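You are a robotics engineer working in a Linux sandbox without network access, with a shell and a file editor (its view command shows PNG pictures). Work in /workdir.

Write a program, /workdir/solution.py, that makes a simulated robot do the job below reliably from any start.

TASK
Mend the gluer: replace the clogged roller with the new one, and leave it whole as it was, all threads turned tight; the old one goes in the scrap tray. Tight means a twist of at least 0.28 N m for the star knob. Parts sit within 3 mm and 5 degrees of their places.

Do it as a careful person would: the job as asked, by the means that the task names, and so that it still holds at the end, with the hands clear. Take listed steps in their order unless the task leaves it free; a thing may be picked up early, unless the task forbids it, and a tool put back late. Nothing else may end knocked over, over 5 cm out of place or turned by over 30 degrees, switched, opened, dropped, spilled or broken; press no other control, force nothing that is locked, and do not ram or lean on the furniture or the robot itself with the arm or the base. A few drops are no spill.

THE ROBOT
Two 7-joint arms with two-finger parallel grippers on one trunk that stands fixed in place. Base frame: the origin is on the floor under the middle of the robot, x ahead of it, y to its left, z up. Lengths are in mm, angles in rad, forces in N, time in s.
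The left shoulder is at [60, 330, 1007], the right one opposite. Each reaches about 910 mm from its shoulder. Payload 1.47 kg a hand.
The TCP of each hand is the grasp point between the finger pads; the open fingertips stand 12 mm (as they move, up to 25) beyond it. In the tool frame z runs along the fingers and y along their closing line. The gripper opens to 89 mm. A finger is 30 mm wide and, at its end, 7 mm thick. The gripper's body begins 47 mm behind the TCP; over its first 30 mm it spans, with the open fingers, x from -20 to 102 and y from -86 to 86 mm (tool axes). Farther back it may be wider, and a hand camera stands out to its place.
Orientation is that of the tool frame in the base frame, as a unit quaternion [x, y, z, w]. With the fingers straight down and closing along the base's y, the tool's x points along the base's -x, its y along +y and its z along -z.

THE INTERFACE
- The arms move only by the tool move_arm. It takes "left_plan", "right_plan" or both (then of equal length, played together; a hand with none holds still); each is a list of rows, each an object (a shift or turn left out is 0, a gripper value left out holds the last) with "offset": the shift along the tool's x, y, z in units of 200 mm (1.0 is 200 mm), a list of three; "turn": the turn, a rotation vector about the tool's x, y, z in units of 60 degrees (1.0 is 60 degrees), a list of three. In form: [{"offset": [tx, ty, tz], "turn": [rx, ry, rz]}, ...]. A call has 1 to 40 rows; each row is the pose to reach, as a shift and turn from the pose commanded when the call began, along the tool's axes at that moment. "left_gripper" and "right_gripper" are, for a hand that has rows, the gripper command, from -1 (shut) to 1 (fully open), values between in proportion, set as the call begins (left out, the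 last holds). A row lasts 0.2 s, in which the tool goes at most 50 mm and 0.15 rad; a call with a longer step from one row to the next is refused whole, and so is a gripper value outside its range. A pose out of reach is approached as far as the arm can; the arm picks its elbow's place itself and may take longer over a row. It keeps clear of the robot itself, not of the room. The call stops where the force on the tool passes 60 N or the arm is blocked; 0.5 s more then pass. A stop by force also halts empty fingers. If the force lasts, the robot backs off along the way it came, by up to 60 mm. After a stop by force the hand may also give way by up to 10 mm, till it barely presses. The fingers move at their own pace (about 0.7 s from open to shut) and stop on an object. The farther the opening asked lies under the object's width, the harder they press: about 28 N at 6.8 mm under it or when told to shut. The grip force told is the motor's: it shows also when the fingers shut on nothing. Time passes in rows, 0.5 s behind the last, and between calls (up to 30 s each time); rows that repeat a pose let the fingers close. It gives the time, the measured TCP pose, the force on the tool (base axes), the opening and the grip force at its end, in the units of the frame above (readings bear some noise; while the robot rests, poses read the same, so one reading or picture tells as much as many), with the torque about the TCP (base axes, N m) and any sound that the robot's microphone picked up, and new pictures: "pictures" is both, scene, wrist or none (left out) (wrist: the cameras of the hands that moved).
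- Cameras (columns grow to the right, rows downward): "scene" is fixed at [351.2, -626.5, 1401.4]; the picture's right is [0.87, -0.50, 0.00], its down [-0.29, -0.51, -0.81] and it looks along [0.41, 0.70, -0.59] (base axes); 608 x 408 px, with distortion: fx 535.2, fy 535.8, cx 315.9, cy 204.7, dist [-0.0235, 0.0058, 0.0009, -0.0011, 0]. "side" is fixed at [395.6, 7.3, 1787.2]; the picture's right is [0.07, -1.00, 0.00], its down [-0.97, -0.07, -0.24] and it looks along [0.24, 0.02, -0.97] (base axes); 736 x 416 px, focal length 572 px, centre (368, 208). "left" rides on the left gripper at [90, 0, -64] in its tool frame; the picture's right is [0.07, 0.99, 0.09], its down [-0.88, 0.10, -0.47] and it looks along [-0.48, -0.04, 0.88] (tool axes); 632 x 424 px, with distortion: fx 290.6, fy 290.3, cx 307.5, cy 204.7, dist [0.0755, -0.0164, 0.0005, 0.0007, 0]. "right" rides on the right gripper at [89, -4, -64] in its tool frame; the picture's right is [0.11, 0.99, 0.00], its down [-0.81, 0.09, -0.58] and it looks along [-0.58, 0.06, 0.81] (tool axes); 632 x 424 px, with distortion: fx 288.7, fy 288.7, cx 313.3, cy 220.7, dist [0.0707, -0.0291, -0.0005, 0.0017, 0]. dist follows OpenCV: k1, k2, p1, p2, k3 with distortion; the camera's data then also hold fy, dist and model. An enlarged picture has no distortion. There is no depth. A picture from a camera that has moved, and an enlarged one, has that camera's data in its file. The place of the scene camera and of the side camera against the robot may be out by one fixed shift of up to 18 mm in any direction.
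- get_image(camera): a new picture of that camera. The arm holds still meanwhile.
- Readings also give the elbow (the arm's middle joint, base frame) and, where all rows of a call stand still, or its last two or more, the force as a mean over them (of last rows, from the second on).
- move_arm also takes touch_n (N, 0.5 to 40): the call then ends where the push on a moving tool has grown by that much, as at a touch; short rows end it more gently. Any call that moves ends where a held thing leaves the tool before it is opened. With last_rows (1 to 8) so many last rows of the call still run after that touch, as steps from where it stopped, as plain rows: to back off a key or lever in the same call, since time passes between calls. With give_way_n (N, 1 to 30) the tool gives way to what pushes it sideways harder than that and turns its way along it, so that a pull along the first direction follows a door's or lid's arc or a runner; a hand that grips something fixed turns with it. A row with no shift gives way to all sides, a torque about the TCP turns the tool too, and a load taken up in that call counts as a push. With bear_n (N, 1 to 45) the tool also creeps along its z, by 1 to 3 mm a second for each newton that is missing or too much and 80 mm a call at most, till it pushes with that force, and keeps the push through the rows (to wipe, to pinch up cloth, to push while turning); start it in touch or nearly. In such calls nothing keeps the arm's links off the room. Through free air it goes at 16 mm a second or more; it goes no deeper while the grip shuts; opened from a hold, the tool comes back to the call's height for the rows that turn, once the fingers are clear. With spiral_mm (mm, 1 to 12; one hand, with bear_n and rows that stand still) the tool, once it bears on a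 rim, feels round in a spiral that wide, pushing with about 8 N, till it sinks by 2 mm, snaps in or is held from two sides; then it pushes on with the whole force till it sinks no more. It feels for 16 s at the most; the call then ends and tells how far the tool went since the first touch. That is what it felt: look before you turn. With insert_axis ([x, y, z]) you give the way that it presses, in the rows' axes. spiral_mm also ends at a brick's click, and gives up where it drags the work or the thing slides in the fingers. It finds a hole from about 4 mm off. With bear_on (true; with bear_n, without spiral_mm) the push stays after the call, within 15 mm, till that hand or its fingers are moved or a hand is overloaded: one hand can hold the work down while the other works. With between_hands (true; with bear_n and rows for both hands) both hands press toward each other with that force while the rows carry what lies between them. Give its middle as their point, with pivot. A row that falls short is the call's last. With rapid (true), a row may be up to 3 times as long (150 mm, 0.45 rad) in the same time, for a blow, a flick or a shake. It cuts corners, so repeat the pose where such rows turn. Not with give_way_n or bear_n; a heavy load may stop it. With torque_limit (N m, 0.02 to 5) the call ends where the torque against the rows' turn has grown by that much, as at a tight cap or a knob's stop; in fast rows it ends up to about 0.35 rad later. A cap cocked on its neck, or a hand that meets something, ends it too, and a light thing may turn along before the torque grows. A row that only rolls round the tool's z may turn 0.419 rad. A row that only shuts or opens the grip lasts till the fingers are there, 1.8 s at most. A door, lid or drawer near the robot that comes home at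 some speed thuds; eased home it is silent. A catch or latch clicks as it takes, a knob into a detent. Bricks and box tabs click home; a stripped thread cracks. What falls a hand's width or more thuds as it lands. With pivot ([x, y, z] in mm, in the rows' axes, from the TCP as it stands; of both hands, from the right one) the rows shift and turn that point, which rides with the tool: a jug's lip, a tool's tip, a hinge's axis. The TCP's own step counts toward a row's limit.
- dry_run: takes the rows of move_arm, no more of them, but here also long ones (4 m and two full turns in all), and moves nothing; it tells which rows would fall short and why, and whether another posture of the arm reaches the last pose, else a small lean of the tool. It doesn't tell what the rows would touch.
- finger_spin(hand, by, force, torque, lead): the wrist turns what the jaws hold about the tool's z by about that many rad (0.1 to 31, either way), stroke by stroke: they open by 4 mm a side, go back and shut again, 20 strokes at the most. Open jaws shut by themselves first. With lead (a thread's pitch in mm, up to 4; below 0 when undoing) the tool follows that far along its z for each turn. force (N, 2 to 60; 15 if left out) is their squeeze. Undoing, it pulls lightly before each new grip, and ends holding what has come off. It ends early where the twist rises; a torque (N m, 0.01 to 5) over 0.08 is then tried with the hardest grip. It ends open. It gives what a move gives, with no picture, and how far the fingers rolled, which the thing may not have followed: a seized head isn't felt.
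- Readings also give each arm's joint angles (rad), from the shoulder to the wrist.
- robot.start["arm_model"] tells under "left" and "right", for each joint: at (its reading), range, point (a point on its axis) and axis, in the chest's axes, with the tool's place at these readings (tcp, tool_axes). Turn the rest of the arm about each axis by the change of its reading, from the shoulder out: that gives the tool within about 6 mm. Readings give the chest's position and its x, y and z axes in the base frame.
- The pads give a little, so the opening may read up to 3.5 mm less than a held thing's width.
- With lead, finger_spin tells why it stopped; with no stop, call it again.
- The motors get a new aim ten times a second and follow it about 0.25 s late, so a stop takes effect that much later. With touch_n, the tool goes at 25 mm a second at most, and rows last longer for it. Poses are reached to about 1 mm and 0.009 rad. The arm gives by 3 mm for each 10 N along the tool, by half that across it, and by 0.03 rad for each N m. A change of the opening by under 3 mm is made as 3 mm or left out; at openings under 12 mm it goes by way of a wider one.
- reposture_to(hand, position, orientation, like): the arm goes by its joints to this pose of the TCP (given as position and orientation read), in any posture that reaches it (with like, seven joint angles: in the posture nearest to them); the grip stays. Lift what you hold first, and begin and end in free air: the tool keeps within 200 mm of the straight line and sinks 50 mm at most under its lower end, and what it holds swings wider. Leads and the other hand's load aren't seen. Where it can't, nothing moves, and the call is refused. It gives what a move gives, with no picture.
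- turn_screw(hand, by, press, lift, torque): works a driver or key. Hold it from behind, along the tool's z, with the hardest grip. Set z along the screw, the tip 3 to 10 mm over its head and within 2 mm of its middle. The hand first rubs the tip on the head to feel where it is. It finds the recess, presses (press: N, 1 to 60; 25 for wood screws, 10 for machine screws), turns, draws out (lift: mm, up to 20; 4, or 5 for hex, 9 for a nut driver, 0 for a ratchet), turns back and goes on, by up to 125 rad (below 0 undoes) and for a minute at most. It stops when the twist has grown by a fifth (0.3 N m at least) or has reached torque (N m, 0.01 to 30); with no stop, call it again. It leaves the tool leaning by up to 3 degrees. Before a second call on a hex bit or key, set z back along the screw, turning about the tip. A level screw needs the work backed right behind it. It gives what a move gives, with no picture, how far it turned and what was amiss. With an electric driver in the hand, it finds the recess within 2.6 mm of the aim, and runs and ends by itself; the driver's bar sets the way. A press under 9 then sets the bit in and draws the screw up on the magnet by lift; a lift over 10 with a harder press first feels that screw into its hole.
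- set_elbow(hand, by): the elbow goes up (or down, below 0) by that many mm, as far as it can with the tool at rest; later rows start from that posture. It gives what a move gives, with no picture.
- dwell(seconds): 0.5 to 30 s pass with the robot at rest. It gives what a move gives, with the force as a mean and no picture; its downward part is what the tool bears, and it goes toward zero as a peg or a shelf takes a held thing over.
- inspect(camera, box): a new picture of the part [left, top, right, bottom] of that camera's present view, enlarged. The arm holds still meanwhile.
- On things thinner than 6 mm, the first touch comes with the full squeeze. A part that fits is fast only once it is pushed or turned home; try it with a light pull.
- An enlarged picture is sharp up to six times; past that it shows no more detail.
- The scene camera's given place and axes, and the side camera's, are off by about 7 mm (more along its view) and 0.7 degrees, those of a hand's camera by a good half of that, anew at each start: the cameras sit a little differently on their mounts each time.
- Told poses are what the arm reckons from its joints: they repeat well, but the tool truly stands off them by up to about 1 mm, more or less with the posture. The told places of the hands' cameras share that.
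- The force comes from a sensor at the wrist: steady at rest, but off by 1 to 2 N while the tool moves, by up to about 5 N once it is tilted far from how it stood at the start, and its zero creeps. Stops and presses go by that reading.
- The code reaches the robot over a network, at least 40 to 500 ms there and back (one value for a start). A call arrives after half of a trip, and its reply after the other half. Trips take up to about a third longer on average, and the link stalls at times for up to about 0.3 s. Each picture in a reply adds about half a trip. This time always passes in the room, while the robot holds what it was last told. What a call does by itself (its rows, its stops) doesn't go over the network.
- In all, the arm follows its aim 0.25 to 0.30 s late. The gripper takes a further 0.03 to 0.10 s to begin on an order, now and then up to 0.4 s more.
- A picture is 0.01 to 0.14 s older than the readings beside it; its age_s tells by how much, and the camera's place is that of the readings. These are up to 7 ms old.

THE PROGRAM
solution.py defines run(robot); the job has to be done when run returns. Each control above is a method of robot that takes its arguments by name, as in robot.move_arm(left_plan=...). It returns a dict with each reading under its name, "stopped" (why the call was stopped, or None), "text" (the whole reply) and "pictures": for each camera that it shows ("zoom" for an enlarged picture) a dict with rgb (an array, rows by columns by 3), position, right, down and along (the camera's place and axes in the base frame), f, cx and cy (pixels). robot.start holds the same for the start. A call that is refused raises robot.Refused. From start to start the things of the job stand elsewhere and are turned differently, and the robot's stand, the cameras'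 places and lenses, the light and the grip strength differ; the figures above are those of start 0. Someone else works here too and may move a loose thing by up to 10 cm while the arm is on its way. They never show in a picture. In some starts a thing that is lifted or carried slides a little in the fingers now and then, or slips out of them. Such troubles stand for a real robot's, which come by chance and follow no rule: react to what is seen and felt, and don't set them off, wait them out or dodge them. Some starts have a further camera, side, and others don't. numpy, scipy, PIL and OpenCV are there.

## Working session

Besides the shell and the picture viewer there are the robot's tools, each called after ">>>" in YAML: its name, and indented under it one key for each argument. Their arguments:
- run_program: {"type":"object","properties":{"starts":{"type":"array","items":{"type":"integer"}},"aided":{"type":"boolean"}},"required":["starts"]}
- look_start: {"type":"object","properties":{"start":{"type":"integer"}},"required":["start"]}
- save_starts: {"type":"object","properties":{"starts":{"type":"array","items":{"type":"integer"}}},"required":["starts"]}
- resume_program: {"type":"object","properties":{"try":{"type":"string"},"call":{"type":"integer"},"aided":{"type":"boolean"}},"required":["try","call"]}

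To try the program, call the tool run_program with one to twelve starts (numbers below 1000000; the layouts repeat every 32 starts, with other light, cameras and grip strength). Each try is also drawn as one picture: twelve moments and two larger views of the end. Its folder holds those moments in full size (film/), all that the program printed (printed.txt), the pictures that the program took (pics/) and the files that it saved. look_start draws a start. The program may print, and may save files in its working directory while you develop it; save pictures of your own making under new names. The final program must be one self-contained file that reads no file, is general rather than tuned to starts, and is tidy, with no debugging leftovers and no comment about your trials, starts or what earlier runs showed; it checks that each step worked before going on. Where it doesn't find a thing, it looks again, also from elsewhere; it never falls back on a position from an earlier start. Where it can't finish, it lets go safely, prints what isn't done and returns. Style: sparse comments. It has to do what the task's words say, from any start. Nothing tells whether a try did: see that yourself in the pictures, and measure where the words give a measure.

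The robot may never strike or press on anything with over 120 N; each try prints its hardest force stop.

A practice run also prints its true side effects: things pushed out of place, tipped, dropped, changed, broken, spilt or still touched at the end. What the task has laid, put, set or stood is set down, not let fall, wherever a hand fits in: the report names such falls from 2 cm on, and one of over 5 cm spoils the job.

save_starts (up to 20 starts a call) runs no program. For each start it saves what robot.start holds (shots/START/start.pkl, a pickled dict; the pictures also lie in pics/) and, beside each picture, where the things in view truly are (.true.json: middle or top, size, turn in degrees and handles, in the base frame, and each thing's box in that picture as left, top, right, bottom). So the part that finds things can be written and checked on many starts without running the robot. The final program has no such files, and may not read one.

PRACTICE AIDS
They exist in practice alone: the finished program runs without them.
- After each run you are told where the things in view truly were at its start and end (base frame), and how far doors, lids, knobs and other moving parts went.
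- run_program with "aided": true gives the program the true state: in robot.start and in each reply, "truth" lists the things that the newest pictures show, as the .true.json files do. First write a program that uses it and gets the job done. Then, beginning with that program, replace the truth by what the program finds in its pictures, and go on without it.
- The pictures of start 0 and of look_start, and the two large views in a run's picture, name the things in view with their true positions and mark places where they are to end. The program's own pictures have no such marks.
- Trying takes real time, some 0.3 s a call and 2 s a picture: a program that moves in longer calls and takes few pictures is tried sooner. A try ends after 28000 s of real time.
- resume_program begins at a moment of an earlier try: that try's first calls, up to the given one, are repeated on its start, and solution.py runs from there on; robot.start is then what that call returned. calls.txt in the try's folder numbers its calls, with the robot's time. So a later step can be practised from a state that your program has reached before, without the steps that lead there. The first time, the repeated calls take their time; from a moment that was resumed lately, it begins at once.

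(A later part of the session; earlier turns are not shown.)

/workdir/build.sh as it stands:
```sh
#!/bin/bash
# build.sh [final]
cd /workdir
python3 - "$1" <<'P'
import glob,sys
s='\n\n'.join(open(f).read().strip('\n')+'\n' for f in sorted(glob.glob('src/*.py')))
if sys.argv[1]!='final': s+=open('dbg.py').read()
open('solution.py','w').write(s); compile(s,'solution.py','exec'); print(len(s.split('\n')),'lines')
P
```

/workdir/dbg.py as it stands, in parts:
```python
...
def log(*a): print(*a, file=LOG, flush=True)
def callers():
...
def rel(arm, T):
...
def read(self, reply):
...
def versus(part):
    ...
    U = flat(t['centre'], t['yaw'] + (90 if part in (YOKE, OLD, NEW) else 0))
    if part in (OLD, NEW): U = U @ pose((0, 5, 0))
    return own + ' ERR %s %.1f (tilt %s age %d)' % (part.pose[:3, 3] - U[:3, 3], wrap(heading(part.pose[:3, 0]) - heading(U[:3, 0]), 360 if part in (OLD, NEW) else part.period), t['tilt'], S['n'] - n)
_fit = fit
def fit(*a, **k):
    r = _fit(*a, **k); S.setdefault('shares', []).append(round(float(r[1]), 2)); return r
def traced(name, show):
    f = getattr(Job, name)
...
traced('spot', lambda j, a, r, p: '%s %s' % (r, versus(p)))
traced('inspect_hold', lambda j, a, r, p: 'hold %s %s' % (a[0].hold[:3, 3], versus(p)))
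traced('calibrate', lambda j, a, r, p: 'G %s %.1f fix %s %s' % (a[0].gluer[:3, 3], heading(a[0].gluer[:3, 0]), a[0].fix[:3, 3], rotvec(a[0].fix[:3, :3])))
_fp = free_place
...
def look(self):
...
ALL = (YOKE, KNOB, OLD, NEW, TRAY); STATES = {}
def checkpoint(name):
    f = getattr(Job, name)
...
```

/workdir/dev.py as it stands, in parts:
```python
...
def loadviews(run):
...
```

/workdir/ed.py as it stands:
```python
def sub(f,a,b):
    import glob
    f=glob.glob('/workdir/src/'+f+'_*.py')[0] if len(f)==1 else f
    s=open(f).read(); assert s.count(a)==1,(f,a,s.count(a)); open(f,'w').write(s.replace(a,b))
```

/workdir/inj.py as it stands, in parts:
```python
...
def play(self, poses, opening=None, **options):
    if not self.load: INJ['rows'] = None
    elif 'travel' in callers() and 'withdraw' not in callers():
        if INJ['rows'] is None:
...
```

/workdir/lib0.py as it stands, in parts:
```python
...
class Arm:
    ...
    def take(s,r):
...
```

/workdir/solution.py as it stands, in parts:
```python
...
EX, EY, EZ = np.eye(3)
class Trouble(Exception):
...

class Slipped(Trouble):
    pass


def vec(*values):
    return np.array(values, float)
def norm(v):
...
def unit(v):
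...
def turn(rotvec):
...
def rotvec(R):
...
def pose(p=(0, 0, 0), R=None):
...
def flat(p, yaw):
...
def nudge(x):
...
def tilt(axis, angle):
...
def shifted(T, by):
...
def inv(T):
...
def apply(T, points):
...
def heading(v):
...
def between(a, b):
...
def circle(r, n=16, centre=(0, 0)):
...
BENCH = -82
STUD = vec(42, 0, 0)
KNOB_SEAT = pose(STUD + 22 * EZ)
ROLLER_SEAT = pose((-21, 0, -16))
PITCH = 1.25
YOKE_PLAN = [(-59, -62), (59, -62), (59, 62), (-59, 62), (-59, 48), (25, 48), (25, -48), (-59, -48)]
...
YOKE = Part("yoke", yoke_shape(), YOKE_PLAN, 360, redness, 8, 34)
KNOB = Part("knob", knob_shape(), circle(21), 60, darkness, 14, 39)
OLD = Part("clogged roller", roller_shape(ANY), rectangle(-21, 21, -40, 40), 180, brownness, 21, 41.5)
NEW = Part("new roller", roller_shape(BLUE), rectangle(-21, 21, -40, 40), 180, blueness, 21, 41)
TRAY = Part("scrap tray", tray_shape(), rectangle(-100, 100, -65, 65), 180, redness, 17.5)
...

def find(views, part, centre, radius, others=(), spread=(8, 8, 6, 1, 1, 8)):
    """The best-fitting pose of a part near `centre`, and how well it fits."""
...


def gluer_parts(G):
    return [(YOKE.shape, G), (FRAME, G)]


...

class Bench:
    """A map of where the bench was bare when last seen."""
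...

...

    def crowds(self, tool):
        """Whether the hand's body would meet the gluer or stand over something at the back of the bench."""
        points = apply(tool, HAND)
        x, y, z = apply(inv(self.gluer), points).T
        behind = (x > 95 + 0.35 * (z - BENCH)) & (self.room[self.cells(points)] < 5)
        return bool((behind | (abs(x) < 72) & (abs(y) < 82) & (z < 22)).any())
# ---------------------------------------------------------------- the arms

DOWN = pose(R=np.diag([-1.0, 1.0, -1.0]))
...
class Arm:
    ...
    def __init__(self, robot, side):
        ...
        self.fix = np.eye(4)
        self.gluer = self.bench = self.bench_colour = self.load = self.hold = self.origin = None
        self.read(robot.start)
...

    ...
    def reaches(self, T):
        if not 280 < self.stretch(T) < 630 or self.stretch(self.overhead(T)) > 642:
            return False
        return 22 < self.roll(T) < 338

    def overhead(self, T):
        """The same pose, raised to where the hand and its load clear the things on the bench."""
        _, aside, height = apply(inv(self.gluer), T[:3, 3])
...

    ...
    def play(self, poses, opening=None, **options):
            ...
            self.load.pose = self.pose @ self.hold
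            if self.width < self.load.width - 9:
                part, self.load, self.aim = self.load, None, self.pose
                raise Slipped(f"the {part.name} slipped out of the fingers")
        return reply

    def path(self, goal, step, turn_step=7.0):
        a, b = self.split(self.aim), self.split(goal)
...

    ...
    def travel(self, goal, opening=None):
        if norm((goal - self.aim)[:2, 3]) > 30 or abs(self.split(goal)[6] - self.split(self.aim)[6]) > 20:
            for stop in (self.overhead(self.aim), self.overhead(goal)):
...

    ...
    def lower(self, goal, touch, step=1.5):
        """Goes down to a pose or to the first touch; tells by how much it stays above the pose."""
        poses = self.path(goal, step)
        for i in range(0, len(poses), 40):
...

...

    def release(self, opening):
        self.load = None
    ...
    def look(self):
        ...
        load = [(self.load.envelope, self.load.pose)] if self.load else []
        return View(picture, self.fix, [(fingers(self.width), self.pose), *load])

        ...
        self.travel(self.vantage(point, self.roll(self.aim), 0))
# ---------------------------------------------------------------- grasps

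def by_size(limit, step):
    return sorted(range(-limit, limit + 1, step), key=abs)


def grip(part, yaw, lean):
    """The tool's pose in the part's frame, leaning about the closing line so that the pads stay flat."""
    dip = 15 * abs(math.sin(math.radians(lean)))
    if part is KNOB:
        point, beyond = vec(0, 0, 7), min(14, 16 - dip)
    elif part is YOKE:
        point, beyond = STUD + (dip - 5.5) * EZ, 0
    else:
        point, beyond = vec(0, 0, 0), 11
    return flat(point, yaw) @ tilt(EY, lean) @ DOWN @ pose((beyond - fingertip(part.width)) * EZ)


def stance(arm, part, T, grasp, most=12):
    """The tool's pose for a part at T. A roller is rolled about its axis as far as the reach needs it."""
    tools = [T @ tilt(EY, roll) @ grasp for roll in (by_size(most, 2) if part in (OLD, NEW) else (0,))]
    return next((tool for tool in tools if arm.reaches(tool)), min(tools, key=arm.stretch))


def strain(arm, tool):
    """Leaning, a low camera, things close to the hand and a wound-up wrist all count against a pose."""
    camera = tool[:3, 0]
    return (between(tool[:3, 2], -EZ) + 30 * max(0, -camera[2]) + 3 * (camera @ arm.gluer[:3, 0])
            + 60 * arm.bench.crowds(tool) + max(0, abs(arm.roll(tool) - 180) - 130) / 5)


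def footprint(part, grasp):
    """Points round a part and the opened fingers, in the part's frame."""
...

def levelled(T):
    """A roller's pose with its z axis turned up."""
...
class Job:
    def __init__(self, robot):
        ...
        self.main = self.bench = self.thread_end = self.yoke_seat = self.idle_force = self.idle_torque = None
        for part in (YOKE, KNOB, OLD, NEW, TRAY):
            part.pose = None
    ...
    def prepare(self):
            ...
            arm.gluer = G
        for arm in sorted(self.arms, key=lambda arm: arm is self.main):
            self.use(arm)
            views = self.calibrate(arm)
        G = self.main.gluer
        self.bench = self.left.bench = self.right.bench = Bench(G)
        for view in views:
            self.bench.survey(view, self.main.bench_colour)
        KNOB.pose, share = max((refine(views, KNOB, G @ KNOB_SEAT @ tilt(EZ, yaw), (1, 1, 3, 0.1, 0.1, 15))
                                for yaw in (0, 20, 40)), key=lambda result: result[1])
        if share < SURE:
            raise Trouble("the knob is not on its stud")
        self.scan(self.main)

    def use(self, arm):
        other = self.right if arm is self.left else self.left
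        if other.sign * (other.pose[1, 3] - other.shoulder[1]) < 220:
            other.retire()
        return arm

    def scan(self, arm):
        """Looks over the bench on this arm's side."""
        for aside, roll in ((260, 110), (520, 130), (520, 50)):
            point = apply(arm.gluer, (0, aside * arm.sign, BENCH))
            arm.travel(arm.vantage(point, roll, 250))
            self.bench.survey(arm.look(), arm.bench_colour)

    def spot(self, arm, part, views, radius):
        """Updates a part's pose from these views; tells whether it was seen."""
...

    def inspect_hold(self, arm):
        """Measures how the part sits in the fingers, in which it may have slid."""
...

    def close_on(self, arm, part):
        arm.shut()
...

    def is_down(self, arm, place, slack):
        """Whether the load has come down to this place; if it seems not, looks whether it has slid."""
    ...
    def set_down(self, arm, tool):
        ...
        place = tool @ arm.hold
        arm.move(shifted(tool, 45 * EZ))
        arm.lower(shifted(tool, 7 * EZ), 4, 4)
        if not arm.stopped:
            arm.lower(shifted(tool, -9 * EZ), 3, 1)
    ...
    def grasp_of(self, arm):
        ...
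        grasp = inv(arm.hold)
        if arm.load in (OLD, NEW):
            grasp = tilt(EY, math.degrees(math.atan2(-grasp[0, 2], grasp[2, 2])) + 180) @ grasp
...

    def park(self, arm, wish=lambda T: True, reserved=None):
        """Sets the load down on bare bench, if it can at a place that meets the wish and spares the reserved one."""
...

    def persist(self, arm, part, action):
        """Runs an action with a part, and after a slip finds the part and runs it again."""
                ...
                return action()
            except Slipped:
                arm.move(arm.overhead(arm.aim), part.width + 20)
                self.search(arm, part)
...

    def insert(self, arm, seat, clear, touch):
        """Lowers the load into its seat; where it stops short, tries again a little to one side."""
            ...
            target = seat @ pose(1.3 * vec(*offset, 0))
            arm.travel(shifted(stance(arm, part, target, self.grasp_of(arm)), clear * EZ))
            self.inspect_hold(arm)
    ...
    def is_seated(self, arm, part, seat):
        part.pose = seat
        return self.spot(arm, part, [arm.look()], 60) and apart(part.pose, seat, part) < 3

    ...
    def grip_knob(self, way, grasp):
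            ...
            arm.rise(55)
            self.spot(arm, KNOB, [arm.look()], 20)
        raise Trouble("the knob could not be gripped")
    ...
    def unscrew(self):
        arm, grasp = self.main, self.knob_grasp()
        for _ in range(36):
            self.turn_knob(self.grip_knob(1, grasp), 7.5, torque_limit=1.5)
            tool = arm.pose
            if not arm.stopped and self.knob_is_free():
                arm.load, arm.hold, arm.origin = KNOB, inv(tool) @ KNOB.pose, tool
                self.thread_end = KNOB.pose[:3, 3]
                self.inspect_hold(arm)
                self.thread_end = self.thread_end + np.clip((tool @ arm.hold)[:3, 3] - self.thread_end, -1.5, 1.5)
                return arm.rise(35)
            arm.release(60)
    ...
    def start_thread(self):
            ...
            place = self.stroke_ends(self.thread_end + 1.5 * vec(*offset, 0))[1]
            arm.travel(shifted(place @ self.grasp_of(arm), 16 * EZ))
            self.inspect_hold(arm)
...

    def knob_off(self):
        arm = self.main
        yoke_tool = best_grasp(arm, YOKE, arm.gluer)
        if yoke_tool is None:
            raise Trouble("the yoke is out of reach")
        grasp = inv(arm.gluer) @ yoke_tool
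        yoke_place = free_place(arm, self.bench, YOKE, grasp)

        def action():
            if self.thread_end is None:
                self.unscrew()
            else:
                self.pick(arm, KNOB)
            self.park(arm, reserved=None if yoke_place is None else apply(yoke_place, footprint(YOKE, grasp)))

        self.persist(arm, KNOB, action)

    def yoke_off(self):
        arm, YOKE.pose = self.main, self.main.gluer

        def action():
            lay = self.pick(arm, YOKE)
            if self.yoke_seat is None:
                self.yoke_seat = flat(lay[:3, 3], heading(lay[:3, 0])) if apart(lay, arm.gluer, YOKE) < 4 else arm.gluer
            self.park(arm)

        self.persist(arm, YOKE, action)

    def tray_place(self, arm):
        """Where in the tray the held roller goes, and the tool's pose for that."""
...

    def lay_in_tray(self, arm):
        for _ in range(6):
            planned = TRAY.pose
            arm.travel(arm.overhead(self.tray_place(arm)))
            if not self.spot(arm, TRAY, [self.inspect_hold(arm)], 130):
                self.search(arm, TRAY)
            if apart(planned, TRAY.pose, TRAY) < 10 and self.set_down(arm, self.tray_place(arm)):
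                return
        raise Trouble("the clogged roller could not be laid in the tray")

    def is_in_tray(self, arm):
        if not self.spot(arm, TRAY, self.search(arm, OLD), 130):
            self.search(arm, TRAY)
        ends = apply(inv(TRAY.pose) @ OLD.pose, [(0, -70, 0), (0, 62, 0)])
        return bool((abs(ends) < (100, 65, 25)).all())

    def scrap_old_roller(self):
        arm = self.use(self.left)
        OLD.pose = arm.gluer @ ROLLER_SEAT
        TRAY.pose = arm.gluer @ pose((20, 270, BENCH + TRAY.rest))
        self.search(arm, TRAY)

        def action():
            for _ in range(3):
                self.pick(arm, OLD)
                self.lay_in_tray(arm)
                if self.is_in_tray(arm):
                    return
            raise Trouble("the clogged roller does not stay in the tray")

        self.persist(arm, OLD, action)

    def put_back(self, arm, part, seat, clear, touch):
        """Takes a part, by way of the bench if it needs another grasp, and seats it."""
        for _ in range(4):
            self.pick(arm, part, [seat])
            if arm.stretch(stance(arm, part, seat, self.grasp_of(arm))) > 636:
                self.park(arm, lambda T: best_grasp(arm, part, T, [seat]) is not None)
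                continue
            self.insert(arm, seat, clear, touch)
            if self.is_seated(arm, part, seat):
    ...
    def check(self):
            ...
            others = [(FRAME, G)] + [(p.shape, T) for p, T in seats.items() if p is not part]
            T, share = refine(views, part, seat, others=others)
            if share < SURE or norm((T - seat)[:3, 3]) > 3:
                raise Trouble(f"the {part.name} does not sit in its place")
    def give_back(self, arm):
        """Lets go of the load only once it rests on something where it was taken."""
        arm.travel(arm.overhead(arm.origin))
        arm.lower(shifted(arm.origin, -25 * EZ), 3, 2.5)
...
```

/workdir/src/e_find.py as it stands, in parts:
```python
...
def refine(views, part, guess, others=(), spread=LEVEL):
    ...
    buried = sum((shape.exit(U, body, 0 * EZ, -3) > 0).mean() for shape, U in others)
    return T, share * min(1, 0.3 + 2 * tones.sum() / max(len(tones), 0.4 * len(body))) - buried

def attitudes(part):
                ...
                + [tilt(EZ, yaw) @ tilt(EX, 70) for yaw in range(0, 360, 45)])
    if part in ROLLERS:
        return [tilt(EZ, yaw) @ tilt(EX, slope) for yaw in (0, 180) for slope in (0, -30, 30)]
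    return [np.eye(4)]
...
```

View /workdir/v/a.png

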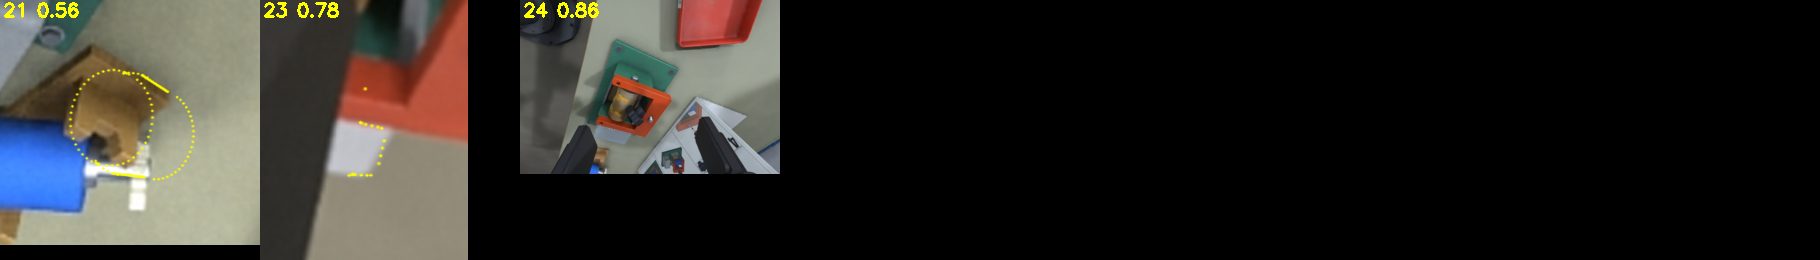

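```bash
cd /workdir && python3 - <<'E'
from ed import sub
def cut(f,a,b,new):
    import glob
    f=glob.glob('/workdir/src/'+f+'_*.py')[0]; s=open(f).read(); i=s.index(a); j=s.index(b,i) if b else len(s); open(f,'w').write(s[:i]+new+s[j:])
open('ed.py','a').write('''def cut(f,a,b,new):
    import glob
    f=glob.glob('/workdir/src/'+f+'_*.py')[0]; s=open(f).read(); i=s.index(a); j=s.index(b,i) if b else len(s); open(f,'w').write(s[:i]+new+s[j:])
''')
s=open('src/b_shape.py').read().rstrip('\n')
open('src/b_shape.py','w').write(s+'''


BODY = np.array([(x, y, -43) for x in (-23, 23) for y in (-80, -55, -28, 0, 28, 55, 80)]
                + [(x, y, -43) for x in (50, 78, 106) for y in (-27, 0, 27)]
                + [(x, y, z) for x, y in circle(48, 8) for z in (-85, -130, -190)])


def hand(width):
    """Points on the fingers and round the gripper's body."""
    return np.r_[[(x, s * (width / 2 + y), fingertip(width) - z) for x in (-15, -5, 5, 15) for s in (-1, 1)
                  for y, z in ((0, 0), (4, 0), (7, 0), (13, 13), (25, 36), (40, 45))], BODY]
''')
sub('e','max(len(tones), 0.4 * len(body))) - buried','max(len(tones), 0.5 * len(body) * len(views))) - buried')
cut('e','def find(views','def gluer_parts','''def best_fit(views, part, starts, others, spread, turns=()):
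    """Fits a part from each start, then from shaken and turned copies of the best fits."""
    results, chance = [(None, 0.0)], np.random.default_rng(0)
    for shakes in range(7):
        results = sorted(results + [refine(views, part, T, others, spread) for T in starts], key=lambda r: -r[1])
        if results[0][1] < 0.2 or results[0][1] > 0.78 and (shakes or not turns):
            break
        starts = [T @ nudge(chance.normal(size=6) * spread) for T, merit in results[:4] * 3 if merit > 0]
        starts += [results[0][0] @ A for A in turns]
    return results[0]


def find(views, part, guesses, others):
    """The best pose of a part that may lie in any way near one of the guesses, and its merit."""
    turns = attitudes(part)
    starts = [T @ A for T in guesses for A in turns]
    return best_fit(views, part, starts, others, LEVEL if part is TRAY else LOOSE, turns)


''')
cut('e','HAND = ','class Bench','')
cut('e','    def crowds',None,'''    def crowds(self, tool):
        """Whether the gripper's body comes close over an unknown thing; those at the back may be tall."""
        x, y, z = apply(inv(self.gluer) @ tool, BODY).T
        foot = x - 0.35 * (z - BENCH)
        low, back = (x > -120) & (z < BENCH + 45), foot > 95
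        points = np.c_[np.where(back, foot, x), y, z][low | back]
        return not self.bare[self.cells(apply(self.gluer, points))].all()
''')
# ---- arm
sub('f','self.load = self.hold = self.origin = None','self.load = self.hold = self.span = self.origin = None')
sub('f','''        if not 280 < self.stretch(T) < 630 or self.stretch(self.overhead(T)) > 642:
            return False
        return 22 < self.roll(T) < 338
''','''        lean = between(T[:3, 2], -EZ)
        if lean > 63 or not 280 < self.stretch(T) < 630 or self.stretch(self.overhead(T)) > 642:
            return False
        return abs(self.roll(T) - 180) < (158 if lean < 40 else 55)
''')
sub('f','raised to where the hand and its load clear the things on the bench','raised to where the hand is well above the things on the bench')
sub('f','self.width < self.load.width - 9','self.width < self.span - 9')
cut('f','    def path(','        if norm((goal - self.aim)[:2, 3]) > 30','''    def path(self, start, goal, step):
        a, b = self.split(start), self.split(goal)
        count = math.ceil(max(norm((b - a)[:3]) / step, (norm((b - a)[3:6]) + abs((b - a)[6])) / 7, 1))
        return [pose(x[:3], turn(x[3:6]) @ turn(x[6] * EZ)) @ DOWN for x in np.linspace(a, b, count + 1)[1:]]

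    def move(self, goal, opening=None, step=40.0, via=()):
        """Moves through free air."""
        stops = [self.aim, *via, goal]
        poses = [T for a, b in zip(stops, stops[1:]) for T in self.path(a, b, min(step, 20) if self.load else step)]
        for i in range(0, len(poses), 24):
            self.play(poses[i:i + 24], opening)
            if self.stopped:
                raise Trouble(f"the {self.side} arm was stopped on its way ({self.stopped})")
        drift = inv(self.aim) @ self.pose
        self.aim = self.aim @ nudge(np.r_[drift[:3, 3], rotvec(drift[:3, :3])] * (0.5 if self.off(goal) < 3 else 1))

    def carry(self, goal):
        """Takes the load to a pose, no higher than the things on the way need it."""
        if self.off(shifted(goal, (self.pose - goal)[2, 3] * EZ)) < 6:
            return self.move(goal)
        bench, way = self.gluer[2, 3] + BENCH, 400 * EZ
        poses = [shifted(T, (bench - T[2, 3]) * EZ) for T in [self.aim, *self.path(self.aim, goal, 18)]]
        points = np.array([apply(T, np.r_[apply(self.hold, self.load.body), hand(self.width)]) for T in poses])
        heights = np.max([bench + 50 - points[..., 2]] + [shape.exit(T, points, way, 14) * way[2] for shape, T
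                                                         in neighbours(self.load, self.gluer)], axis=(0, 2))
        heights = [max(heights[max(i - 1, 0):i + 2]) for i in range(len(poses))]
        heights = [self.aim[2, 3] - bench, *heights, goal[2, 3] - bench]
        self.move(goal, via=[shifted(T, min(max(heights[:i + 1]), max(heights[i:])) * EZ)
                             for i, T in enumerate(poses, 1)])

    def travel(self, goal, opening=None):
        if self.load:
            return self.carry(goal)
''')
sub('f','poses = self.path(goal, step)','poses = self.path(self.aim, goal, step)')
sub('f','[(fingers(self.width), self.pose), *load])','[(fingers(self.width), self.pose), *load], self.bench_colour)')
# ---- grasps
cut('g','def grip(','def stance','''def grip(part, yaw, lean):
    """The tool's pose in the part's frame, leaning about the closing line so that the pads stay flat."""
    dip = 15 * abs(math.sin(math.radians(lean)))
    if part is KNOB and abs(lean) > 105:
        point, tip = -5 * EZ, vec(-10 * np.sign(lean), 0, -fingertip(HUB))
    elif part is KNOB:
        beyond = min(14, (17 - dip) / max(math.cos(math.radians(lean)), 0.1))
        point, tip = 7 * EZ, (beyond - fingertip(part.width)) * EZ
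    elif part is YOKE:
        point, tip = STUD + (dip - 5.5) * EZ, -fingertip(part.width) * EZ
    else:
        point, tip = 0 * EZ, (11 - fingertip(part.width)) * EZ
    return flat(point, yaw) @ tilt(EY, lean) @ DOWN @ pose(tip)


def is_toppled(part):
    return part is KNOB and between(part.pose[:3, 2], EZ) > 20


def tilt_left(lean):
    """How far from upright a knob is set down that is held at this lean; past its rim it would fall back."""
    left = np.clip(lean, -30, 60) - lean
    return left if abs(left) < 93 else 180


''')
sub('g','if part in (OLD, NEW) else (0,))]\n    return next','if part in ROLLERS else (0,))]\n    return next')
cut('g','def footprint','def levelled','''def clash(arm, part, tools):
    """For each tool pose, a cost for how near and how deep the opened hand comes into other things."""
    points = np.array([apply(tool, hand(part.width + 16)) for tool in tools])
    return sum(weight * np.minimum(shape.exit(T, points, 200 * EZ, margin) * 200, 12).sum(1)
               for shape, T in neighbours(part, arm.gluer) for margin, weight in ((2.5, 0.2), (-0.5, 5)))


def is_open(arm, part, tool):
    return not arm.bench.crowds(tool) and clash(arm, part, [tool])[0] < 20


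def grasps(arm, part, T, goals):
    """Yields the tool poses within reach that take a part at T, each with its cost."""
    if part is KNOB and between(T[:3, 2], EZ) > 20:
        for lean in range(-175, 180, 5):
            grasp, left = grip(part, 0, lean), abs(tilt_left(lean))
            for tool in (T @ tilt(EZ, spin) @ grasp for spin in range(0, 360, 15)):
                if abs(tool[2, 1]) < 0.5 and arm.reaches(tool):
                    yield 100 * (left > 10) + 100 * (left > 85) + left / 4 + 90 * abs(tool[2, 1]) + strain(arm, tool), tool
        return
    spins = {KNOB: [tilt(EZ, spin) for spin in range(0, 360, 60)], YOKE: [np.eye(4)]}
    spins = spins.get(part, [tilt(EY, roll) for roll in by_size(32, 4)])
    for lean in by_size(30, 2):
        for yaw in (0,) if part is KNOB else (90, -90):
            grasp = grip(part, yaw, lean)
            onward = [stance(arm, part, goal, grasp) for goal in goals]
            cost = sum(strain(arm, tool) for tool in onward) if all(map(arm.reaches, onward)) else REGRASP
            for tool in (T @ spin @ grasp for spin in spins):
                if arm.reaches(tool):
                    yield cost + strain(arm, tool), tool


def best_grasp(arm, part, goals=(), failed=()):
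    """The easiest tool pose that takes a part, and how far it stands aside along its closing line; or None."""
    T, options = part.pose, [(math.inf, None)]
    along = (0,) if part is KNOB else (0, 11, -11, 22, -22)
    shifts = [(a, b) for a in along for b in ((0, 5, -5, 10, -10) if part in ROLLERS else (0, 5, -5))]
    for cost, tool in sorted(grasps(arm, part, T, goals), key=lambda option: option[0])[:400]:
        if cost > min(option[0] for option in options):
            break
        tools = [shifted(tool, a * T[:3, 1] + b * tool[:3, 1]) for a, b in shifts]
        for (a, b), U, extra in zip(shifts, tools, clash(arm, part, tools)):
            for d in (inv(before) @ U for before in failed):
                extra += 6 * max(0, 10 - norm(d[:3, 3] * (0.4, 1.5, 0.4)) - norm(rotvec(d[:3, :3])) / 5)
            options.append((cost + extra + 0.5 * abs(a) + 1.5 * abs(b), (U, b)))
    return min(options, key=lambda option: option[0])[1]


def footprint(part, grasp):
    """Points of a part and round the opened fingers, in the part's frame."""
    tips = [(x, side * (part.width / 2 + 22), 0) for x in (-15, 0, 15) for side in (-1, 1)]
    return np.r_[part.shape.edges[::5, :3], apply(grasp, tips)]


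def free_place(arm, bench, part, grasp, near, wish=lambda T: True):
    """The best pose on bare bench at which this grasp can set a part down, or None."""
    lie = pose(part.rest * EZ)
    if part is KNOB:
        left = tilt_left(math.degrees(math.atan2(grasp[2, 0], -grasp[2, 2])))
        lie = shifted(tilt(grasp[:3, 1], left), np.interp(abs(left), (0, 30, 60, 90, 180), (14, 18, 17, 21, 14)) * EZ)
    points = bench.places[np.linalg.norm((bench.places - arm.shoulder)[:, :2], axis=1) < 820]
    points[:, 2] = arm.gluer[2, 3] + BENCH
    brink = np.maximum(0, -40 - apply(inv(arm.gluer), points)[:, 0])
    options = []
    for yaw in range(0, 360, 15):
        spare = bench.clearance(points[:, None] + apply(tilt(EZ, yaw) @ lie, footprint(part, grasp)))
        cost = np.linalg.norm(points - near, axis=1) / 12 + brink / 3 - 2 * np.minimum(spare, 30)
        for k in sorted(np.flatnonzero(spare > 9), key=cost.__getitem__):
            T = flat(points[k], yaw) @ lie
            if arm.reaches(T @ grasp) and is_open(arm, part, shifted(T @ grasp, 4 * EZ)):
                options.append((cost[k] + strain(arm, T @ grasp) + arm.winding(T @ grasp) / 20, T))
                break
    return next((T for _, T in sorted(options, key=lambda option: option[0]) if wish(T)), None)


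''')
sub('g','''# ---------------------------------------------------------------- grasps

''','''# ---------------------------------------------------------------- grasps

REGRASP = 300


''')
sub('g','''    if part in (OLD, NEW):
        return max(norm''','''    if part in ROLLERS:
        return max(norm''')
sub('c','PITCH = 1.25','PITCH, HUB = 1.25, 22')
sub('g','for part in (YOKE, KNOB, OLD, NEW, TRAY):','for part in PARTS:')
cut('g','        for arm in sorted(self.arms, key=lambda arm: arm is self.main):','    def scan','''        for arm in sorted(self.arms, key=lambda arm: arm is self.main):
            views = self.calibrate(self.use(arm))
            G = arm.gluer
            self.bench = self.left.bench = self.right.bench = self.bench or Bench(G)
            YOKE.pose, KNOB.pose, OLD.pose = G, G @ KNOB_SEAT, G @ ROLLER_SEAT
            for view in views:
                self.bench.survey(view, arm.bench_colour)
            part = TRAY if arm is self.left else NEW
            part.pose = G @ pose((20, 290 * arm.sign, BENCH + part.rest))
            for view in self.search(arm, part):
                self.bench.survey(view, arm.bench_colour)
        KNOB.pose, merit = max((refine(views, KNOB, G @ KNOB_SEAT @ tilt(EZ, yaw), spread=(1, 1, 3, 0.1, 0.1, 15))
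                                for yaw in (0, 20, 40)), key=lambda result: result[1])
        if merit < SURE:
            raise Trouble("the knob is not on its stud")
        self.scan(self.use(self.main))

    def other(self, arm):
        return self.right if arm is self.left else self.left

    def use(self, arm):
        other = self.other(arm)
        if other.sign * (other.pose[1, 3] - other.shoulder[1]) < 220:
            other.retire()
        return arm

''')
cut('g','    def spot(','    def inspect_hold','''    def ring(self, arm, part, point, distance):
        """Views of a point from all round."""
        if norm((point - arm.shoulder)[:2]) > norm((point - self.other(arm).shoulder)[:2]) + 150 and not arm.load:
            arm = self.other(arm)
        views = []
        for roll in (50, 135, 225, 310)[::1 if arm.roll(arm.aim) < 180 else -1]:
            vantage = arm.overhead(arm.vantage(point, roll, distance))
            if between(vantage[:3, 2], -EZ) < 50 and is_open(arm, part, vantage):
                self.use(arm).travel(vantage, WIDEST)
                views.append(arm.look())
        return views

    def spot(self, arm, part, views):
        """Updates the pose of a part that lies about as it was last seen; tells whether it does."""
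        starts = [part.pose @ tilt(EZ, yaw) for yaw in ((0, 180) if part in ROLLERS else (0,))]
        T, merit = best_fit(views, part, starts, neighbours(part, arm.gluer), LEVEL)
        if merit > SURE:
            part.pose = levelled(T) if part in ROLLERS else T
        return merit > SURE

    def search(self, arm, part):
        """Looks for a part from high up, first where it was and then along the bench; checks doubtful finds closely."""
        G, tried = arm.gluer, []
        x, y, _ = apply(inv(G), part.pose[:3, 3])
        for aside in sorted(np.arange(-630 + (y + 630) % 250, 600, 250), key=lambda aside: abs(aside - y)):
            centre = apply(G, (np.clip(x, -20, 50), aside, BENCH))
            views = self.ring(arm, part, centre, 220)
            if not views:
                continue
            if part is not TRAY and TRAY.pose is not None:
                self.spot(arm, TRAY, views)
            others = neighbours(part, G)
            guesses = [T for T in candidates(views, part, centre, 290, range(10, 111, 20), 30)
                       if (inv(G) @ T)[0, 3] > -140]
            for _ in range(3):
                guesses = [T for T in guesses if all(norm(T[:2, 3] - point[:2]) > 45 for point in tried)]
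                T, merit = find(views, part, guesses[:5], others)
                if merit < 0.35:
                    break
                tried.append(T[:3, 3])
                close = [] if merit > 0.78 and part is not KNOB else self.ring(arm, part, T[:3, 3], 110)
                if close:
                    again = candidates(close, part, T[:3, 3], 40, (-24, -12, 0, 12), 2)
                    T, merit = find(close if len(close) > 2 else close + views, part, [T, *again], others)
                if merit > SURE + 0.04:
                    part.pose = levelled(T) if part in ROLLERS else T
                    return views
        raise Trouble(f"the {part.name} is not in sight")

''')
cut('g','    def close_on','    def is_down','''    def close_on(self, arm, part, aside):
        arm.shut()
        if all(abs(arm.width - width) > 3.5 for width in ((HUB, 39, 43) if is_toppled(part) else (part.width,))):
            arm.release(part.width + 18)
            return False
        arm.take(part, pose(aside * EY) @ inv(arm.pose) @ part.pose)
        return True

    def pick(self, arm, part, goals):
        """Takes a loose part, if it can in a grasp that suits the goals; tells whether the part was within reach."""
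        failed = []
        for _ in range(14):
            choice = best_grasp(arm, part, goals, failed)
            if choice is None:
                return False
            tool, aside = choice
            planned, back = part.pose, unit(EZ - tool[2, 1] * tool[:3, 1])
            self.use(arm).travel(shifted(tool, 55 * back), part.width + 16)
            if not self.spot(arm, part, [arm.look()]):
                self.search(arm, part)
            if apart(planned, part.pose, part) > 5:
                continue
            tool = part.pose @ inv(planned) @ tool
            self.use(arm).travel(shifted(tool, 38 * back), part.width + 16)
            if arm.off(shifted(tool, 38 * back)) < 4 and arm.lower(tool, 4, 2.5) < 4.5:
                seen, merit = refine([arm.look()], part, part.pose, neighbours(part, arm.gluer))
                if merit > 0.4 and apart(part.pose, seen, part) < 8 and self.close_on(arm, part, aside):
                    return True
            failed.append(tool)
            arm.move(shifted(arm.aim, 45 * back), step=12)
        raise Trouble(f"the {part.name} could not be taken")

    def fetch(self, arm, part, goals=()):
        """Takes a part upright and in a grasp that suits the goals, if need be by way of the bench or the other hand."""
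        def suits(T):
            return any(cost < REGRASP for cost, _ in grasps(arm, part, T, goals))

        for _ in range(7):
            if part is KNOB and norm((inv(arm.gluer @ KNOB_SEAT) @ part.pose)[:3, 3] * (1, 1, 0.2)) < 4:
                return self.unscrew()
            taker = next((taker for taker in (arm, self.other(arm), arm)
                          if self.pick(taker, part, goals if taker is arm else ())), None)
            if taker is None:
                raise Trouble(f"the {part.name} is out of reach")
            toppled = is_toppled(part)
            if taker is arm and not toppled:
                if all(arm.stretch(stance(arm, part, goal, self.grasp_of(arm))) < 636 for goal in goals):
                    return
            self.park(taker, suits, near=None if taker is arm else arm.shoulder)
            if toppled:
                self.search(taker, part)
        raise Trouble(f"the {part.name} could not be taken the right way round")

''')
sub('g','''        arm.move(shifted(tool, 45 * EZ))
        arm.lower(shifted(tool, 7 * EZ), 4, 4)
''','''        arm.carry(shifted(tool, 40 * EZ))
        arm.lower(shifted(tool, 7 * EZ), 4, 4)
''')
sub('g','        if arm.load in (OLD, NEW):','        if arm.load in ROLLERS:')
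cut('g','    def park(','    def persist','''    def park(self, arm, wish=lambda T: True, reserved=None, near=None):
        """Sets the load down on bare bench, if it can at a place that meets the wish and spares the reserved one."""
        part, near = arm.load, arm.gluer[:3, 3] if near is None else near
        for attempt in range(7):
            bench = copy.copy(self.bench)
            for other in PARTS:
                if other is not part and other.pose is not None:
                    bench.occupy(apply(other.pose, other.body))
            if reserved is not None and attempt < 3:
                bench.occupy(reserved)
            place = free_place(arm, bench, part, self.grasp_of(arm), near, wish if attempt < 4 else lambda T: True)
            if place is None:
                self.scan(arm)
                continue
            arm.carry(shifted(place @ self.grasp_of(arm), 50 * EZ))
            self.bench.notice(self.inspect_hold(arm), arm.bench_colour)
            area = apply(place, footprint(part, self.grasp_of(arm)))
            if self.bench.clearance(area) > 4:
                if self.set_down(arm, place @ self.grasp_of(arm)):
                    return
                self.bench.occupy(area)
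        raise Trouble(f"there is no free place for the {part.name}")

''')
sub('g','''            except Slipped:
''','''            except Slipped as slip:
                print(f"Note: {slip}.")
''')
sub('g','self.spot(arm, part, [arm.look()], 60)','self.spot(arm, part, [arm.look()])')
sub('g','self.spot(arm, KNOB, [arm.look()], 20)','self.spot(arm, KNOB, [arm.look()])')
sub('g','''                arm.load, arm.hold, arm.origin = KNOB, inv(tool) @ KNOB.pose, tool
''','''                arm.take(KNOB, inv(tool) @ KNOB.pose)
''')
sub('g','return arm.rise(35)','return')
sub('g','arm, grasp = self.main, self.knob_grasp()\n        for _ in range(36):\n            self.turn_knob(self.grip_knob(1','arm, grasp = self.use(self.main), self.knob_grasp()\n        for _ in range(36):\n            self.turn_knob(self.grip_knob(1')
sub('f','''    def release(self''','''    def take(self, part, hold):
        self.load, self.hold, self.span, self.origin = part, hold, self.width, self.pose

    def release(self''')
cut('g','    def knob_off','    def tray_place','''    def knob_off(self):
        arm, reserved = self.main, None
        options = list(grasps(arm, YOKE, arm.gluer, ()))
        if not options:
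            raise Trouble("the yoke is out of reach")
        grasp = inv(arm.gluer) @ min(options, key=lambda option: option[0])[1]
        place = free_place(arm, self.bench, YOKE, grasp, arm.gluer[:3, 3])
        if place is not None:
            reserved = apply(place, footprint(YOKE, grasp))

        def action():
            self.fetch(arm, KNOB)
            self.park(arm, reserved=reserved)

        self.persist(KNOB, action)

    def yoke_off(self):
        arm = self.main

        def action():
            self.fetch(arm, YOKE)
            if self.yoke_seat is None:
                lay = YOKE.pose if apart(YOKE.pose, arm.gluer, YOKE) < 4 else arm.gluer
                self.yoke_seat = flat(lay[:3, 3], heading(lay[:3, 0]))
            self.park(arm)

        self.persist(YOKE, action)

''')
cut('g','    def persist','    def insert','''    def persist(self, part, action):
        """Runs an action with a part, and after a slip finds the part and runs it again."""
        for _ in range(5):
            try:
                return action()
            except Slipped as slip:
                print(f"The {part.name} slipped out of the fingers.")
                slip.arm.move(slip.arm.overhead(slip.arm.aim))
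                self.search(slip.arm, part)
        raise Trouble(f"the {part.name} keeps slipping")

''')
sub('a','''class Slipped(Trouble):
    pass
''','''class Slipped(Trouble):
    def __init__(self, arm, part):
        super().__init__(f"the {part.name} slipped out of the fingers")
        self.arm = arm
''')
sub('f','raise Slipped(f"the {part.name} slipped out of the fingers")','raise Slipped(self, part)')
cut('g','    def lay_in_tray','    def check','''    def lay_in_tray(self, arm):
        for _ in range(6):
            planned = TRAY.pose
            arm.carry(shifted(self.tray_place(arm), 48 * EZ))
            if not self.spot(arm, TRAY, [self.inspect_hold(arm)]):
                self.search(arm, TRAY)
            if apart(planned, TRAY.pose, TRAY) < 10 and self.set_down(arm, self.tray_place(arm)):
                return
        raise Trouble("the clogged roller could not be laid in the tray")

    def is_in_tray(self, arm):
        if not self.spot(arm, TRAY, self.search(arm, OLD)):
            self.search(arm, TRAY)
        ends = apply(inv(TRAY.pose) @ OLD.pose, [(0, -70, 0), (0, 62, 0)])
        return bool((abs(ends) < (100, 65, 25)).all())

    def scrap_old_roller(self):
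        arm = self.left

        def action():
            for _ in range(3):
                self.fetch(arm, OLD)
                self.lay_in_tray(arm)
                if self.is_in_tray(arm):
                    return
            raise Trouble("the clogged roller does not stay in the tray")

        self.persist(OLD, action)

    def put_back(self, arm, part, seat, clear, touch):
        for _ in range(4):
            self.fetch(arm, part, [seat])
            self.insert(arm, seat, clear, touch)
            if self.is_seated(arm, part, seat):
                return
        raise Trouble(f"the {part.name} does not sit right")

    def fit_new_roller(self):
        self.persist(NEW, lambda: self.put_back(self.right, NEW, self.right.gluer @ ROLLER_SEAT, 30, 4))

    def yoke_on(self):
        self.persist(YOKE, lambda: self.put_back(self.main, YOKE, self.yoke_seat, 33, 7))

    def knob_on(self):
        def action():
            self.fetch(self.main, KNOB, self.stroke_ends(self.thread_end))
            self.start_thread()

        self.persist(KNOB, action)
        print(f"The knob is tight at {self.tighten():.2f} N m.")

''')
sub('g','''            T, share = refine(views, part, seat, others=others)
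            if share < SURE''','''            T, merit = refine(views, part, seat, others)
            if merit < SURE''')
sub('g','''            arm.travel(shifted(stance(arm, part, target, self.grasp_of(arm)), clear * EZ))''','''            arm.carry(shifted(stance(arm, part, target, self.grasp_of(arm)), clear * EZ))''')
sub('g','arm.travel(shifted(place @ self.grasp_of(arm), 16 * EZ))','arm.carry(shifted(place @ self.grasp_of(arm), 16 * EZ))')
sub('g','arm.travel(arm.overhead(arm.origin))','arm.carry(shifted(arm.origin, 50 * EZ))')
sub('dbg.py',"traced('inspect_hold'","traced('search', lambda j, a, r, p: '%s G %s' % (versus(p), rel(a[0], p.pose)))\ntraced('inspect_hold'")
sub('dbg.py',"""_fit = fit
def fit(*a, **k):
    r = _fit(*a, **k); S.setdefault('shares', []).append(round(float(r[1]), 2)); return r
""","""def noted(f, skip):
    def g(*a, **k):
        r = f(*a, **k)
        if sys._getframe(1).f_code.co_name not in skip and sys._getframe(2).f_code.co_name not in skip: S.setdefault('shares', []).append(round(float(r[1]), 2))
        return r
    return g
fit, refine, best_fit = noted(fit, ['refine']), noted(refine, ['best_fit']), noted(best_fit, [])
_bg = best_grasp
def best_grasp(arm, part, *a):
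    t = time.process_time(); r = _bg(arm, part, *a)
    log('      >> grasp', part.name, r and ((inv(part.pose) @ r[0])[:3, 3], 'rel %.0f lean %.0f aside %d clash %.0f strain %.0f' % (between(r[0][:3, 2], -part.pose[:3, 2]), between(r[0][:3, 2], -EZ), r[1], clash(arm, part, [r[0]])[0], strain(arm, r[0]))), 'cpu %.1f' % (time.process_time() - t)); return r
""")
sub('dbg.py',"traced('calibrate'","traced('pick', lambda j, a, r, p: r)\ntraced('calibrate'")
sub('inj.py',"elif 'travel' in callers()","elif 'carry' in callers()")
E
./build.sh; python3 -m pyflakes solution.py 2>&1 | head
```

```text
1620 lines
python3.13: No module named pyflakes
```

```bash
cd /workdir && cat > t23.py <<'E'
from t21 import *
from t15 import mkarm
X=[x for x in samples('023') if x['at'][2]>-100 and x['part'].name[0] in sys.argv[1]]
for x in X:
    part=x['part']; d0=x['wide'][0]; G=d0['G']
    for p in PARTS:
        p.pose=None
        for d in x['wide']:
            t=d['truth'].get(NAMES[p.name])
            if t and (t['tilt']<3 or p in ROLLERS and t['foot_top_z'][1]-t['foot_top_z'][0]<53): p.pose=tpose(d,p)
    B=Bench(G)
    for d in loadviews('023_start%d'%x['s']):
        if d['n']<36 and 'find' not in d['who']: B.survey(d['view'],d['view'].ground)
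    vs=[d['view'] for d in x['near']]; c=vec(*x['t']['centre'])
    T,m=find(vs,part,candidates(vs,part,c,40,(-12,0,12),1),neighbours(part,G)); part.pose=levelled(T) if part in ROLLERS else T
    o=[]
    for side in ('left','right'):
        arm=mkarm(x['s'],side,G,B); t=time.time(); r=best_grasp(arm,part)
        if r is None: o.append('%s none %.1f'%(side,time.time()-t)); continue
        g=inv(part.pose)@r[0]; t1=time.time()-t; arm.load=part; arm.hold=inv(g); g2=Job.grasp_of(None,arm); P=free_place(arm,B,part,g2,G[:3,3])
        o.append('%s L%.0f lean%.0f r%.0f b%d clash%.0f strain%.0f %s t%.1f+%.1f'%(side[0],math.degrees(math.atan2(g2[2,0],-g2[2,2])),between(r[0][:3,2],-EZ),arm.roll(r[0]),r[1],clash(arm,part,[r[0]])[0],strain(arm,r[0]),None if P is None else (inv(G)@P)[:2,3].round(),t1,time.time()-t-t1))
    print(x['s'],part.name[:4],*o)
E
export OMP_NUM_THREADS=1 OPENBLAS_NUM_THREADS=1; (python3 t23.py kn > /tmp/a &  python3 t23.py cy > /tmp/b; wait); cat /tmp/a /tmp/b
```

```text
natural runs/023_start28 156  370.5 r rise<pick<yoke_off                   [42.1  0.6 64.1] r11
0 knob l L-155 lean25 r194 b0 clash0 strain28 [120. 165.] t0.1+0.1 r L145 lean35 r293 b0 clash0 strain112 [ -15. -270.] t0.1+0.1
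0 new  l L-30 lean11 r305 b0 clash0 strain10 [-15. 495.] t0.3+0.2 r L-30 lean11 r116 b0 clash0 strain10 None t0.2+0.1
18 knob left none 0.0 r L145 lean38 r337 b0 clash0 strain60 [   0. -240.] t0.1+0.3
18 new  l L-4 lean28 r93 b-10 clash4 strain88 [-90. 300.] t0.8+0.1 r L-0 lean4 r321 b0 clash0 strain5 [   0. -285.] t0.3+0.1
19 knob l L-0 lean0 r57 b0 clash0 strain-2 [-60. 195.] t0.0+0.1 r L24 lean24 r175 b0 clash0 strain27 [ -45. -285.] t0.0+0.1
21 knob l L145 lean35 r286 b0 clash0 strain113 [ 15. 420.] t0.1+0.2 r L-145 lean35 r182 b0 clash14 strain97 [   0. -390.] t0.1+0.1
21 new  l L14 lean21 r238 b0 clash2 strain84 [  0. 465.] t0.1+0.1 r L10 lean10 r175 b0 clash0 strain73 [   0. -390.] t0.1+0.1
23 knob l L-165 lean15 r166 b0 clash0 strain77 [120. 345.] t0.1+0.1 r L145 lean35 r291 b0 clash17 strain112 [ 105. -240.] t0.1+0.1
24 knob l L65 lean3 r76 b0 clash6 strain3 [-45. 180.] t0.1+0.2 r L-40 lean28 r160 b-5 clash57 strain29 [  90. -270.] t0.2+0.1
26 knob left none 0.0 r L145 lean36 r332 b0 clash0 strain116 [ -15. -270.] t0.1+0.3
27 knob l L-0 lean0 r55 b0 clash0 strain-2 [-45. 180.] t0.0+0.1 r L22 lean22 r180 b0 clash0 strain24 [ 105. -210.] t0.0+0.1
27 new  l L-0 lean20 r102 b0 clash3 strain79 [-60. 210.] t0.2+0.2 r L18 lean26 r124 b10 clash1 strain87 None t0.8+0.1
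28 knob left none 0.0 r L145 lean36 r310 b0 clash0 strain52 [ 120. -270.] t0.1+0.2
natural runs/023_start28 156  370.5 r rise<pick<yoke_off                   [42.1  0.6 64.1] r11
0 yoke l L2 lean17 r316 b0 clash0 strain18 [ 90. 480.] t0.0+0.2 right none 0.0
0 clog l L24 lean1 r318 b0 clash0 strain1 [-15. 495.] t0.2+0.1 r L28 lean22 r87 b0 clash0 strain19 None t0.1+0.1
1 yoke l L20 lean1 r91 b0 clash0 strain1 [-15. 540.] t0.0+0.2 r L28 lean49 r141 b0 clash0 strain49 [ 105. -225.] t0.0+0.1
1 clog l L18 lean0 r85 b0 clash0 strain-1 [-30. 495.] t0.2+0.2 r L-14 lean6 r155 b0 clash0 strain7 [ 120. -255.] t0.2+0.1
18 yoke left none 0.0 right none 0.0
18 clog l L-30 lean8 r89 b0 clash0 strain7 [ -45. -240.] t0.1+0.1 right none 0.0
20 yoke l L0 lean0 r295 b0 clash0 strain-2 [120. 345.] t0.0+0.2 right none 0.0
20 clog l L0 lean0 r111 b0 clash0 strain0 [120. 330.] t0.2+0.2 r L6 lean10 r128 b0 clash0 strain10 None t0.1+0.1
21 yoke l L0 lean0 r334 b0 clash0 strain3 [  0. 465.] t0.0+0.2 right none 0.0
21 clog l L30 lean7 r76 b0 clash2 strain6 [  0. 465.] t1.8+0.2 r L-30 lean7 r165 b0 clash2 strain9 [ -15. -375.] t1.1+0.1
22 yoke left none 0.0 r L-2 lean5 r269 b0 clash0 strain5 [ 120. -285.] t0.0+0.2
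22 clog l L-0 lean0 r123 b0 clash0 strain0 None t0.1+0.1 r L-0 lean0 r297 b0 clash0 strain0 [  90. -285.] t0.2+0.2
23 yoke l L-0 lean14 r119 b0 clash0 strain14 [ 30. 465.] t0.0+0.2 r L-0 lean14 r299 b0 clash0 strain14 [  90. -300.] t0.0+0.2
26 yoke left none 0.0 r L-0 lean0 r303 b0 clash0 strain-2 [   0. -360.] t0.0+0.2
27 yoke l L0 lean0 r283 b0 clash0 strain-1 [-15. 465.] t0.0+0.2 right none 0.0
27 clog l L10 lean1 r288 b0 clash0 strain-0 [-45. 210.] t0.2+0.2 right none 0.0
28 yoke l L28 lean28 r119 b0 clash0 strain28 None t0.0+0.1 r L-0 lean0 r116 b0 clash0 strain0 [  90. -330.] t0.0+0.2
28 clog l L12 lean1 r278 b0 clash3 strain2 None t0.4+0.1 r L16 lean9 r138 b0 clash4 strain10 [  45. -300.] t0.2+0.1
```

```bash
cd /workdir && ./build.sh && cat inj.py >> solution.py
```

```text
1620 lines
```

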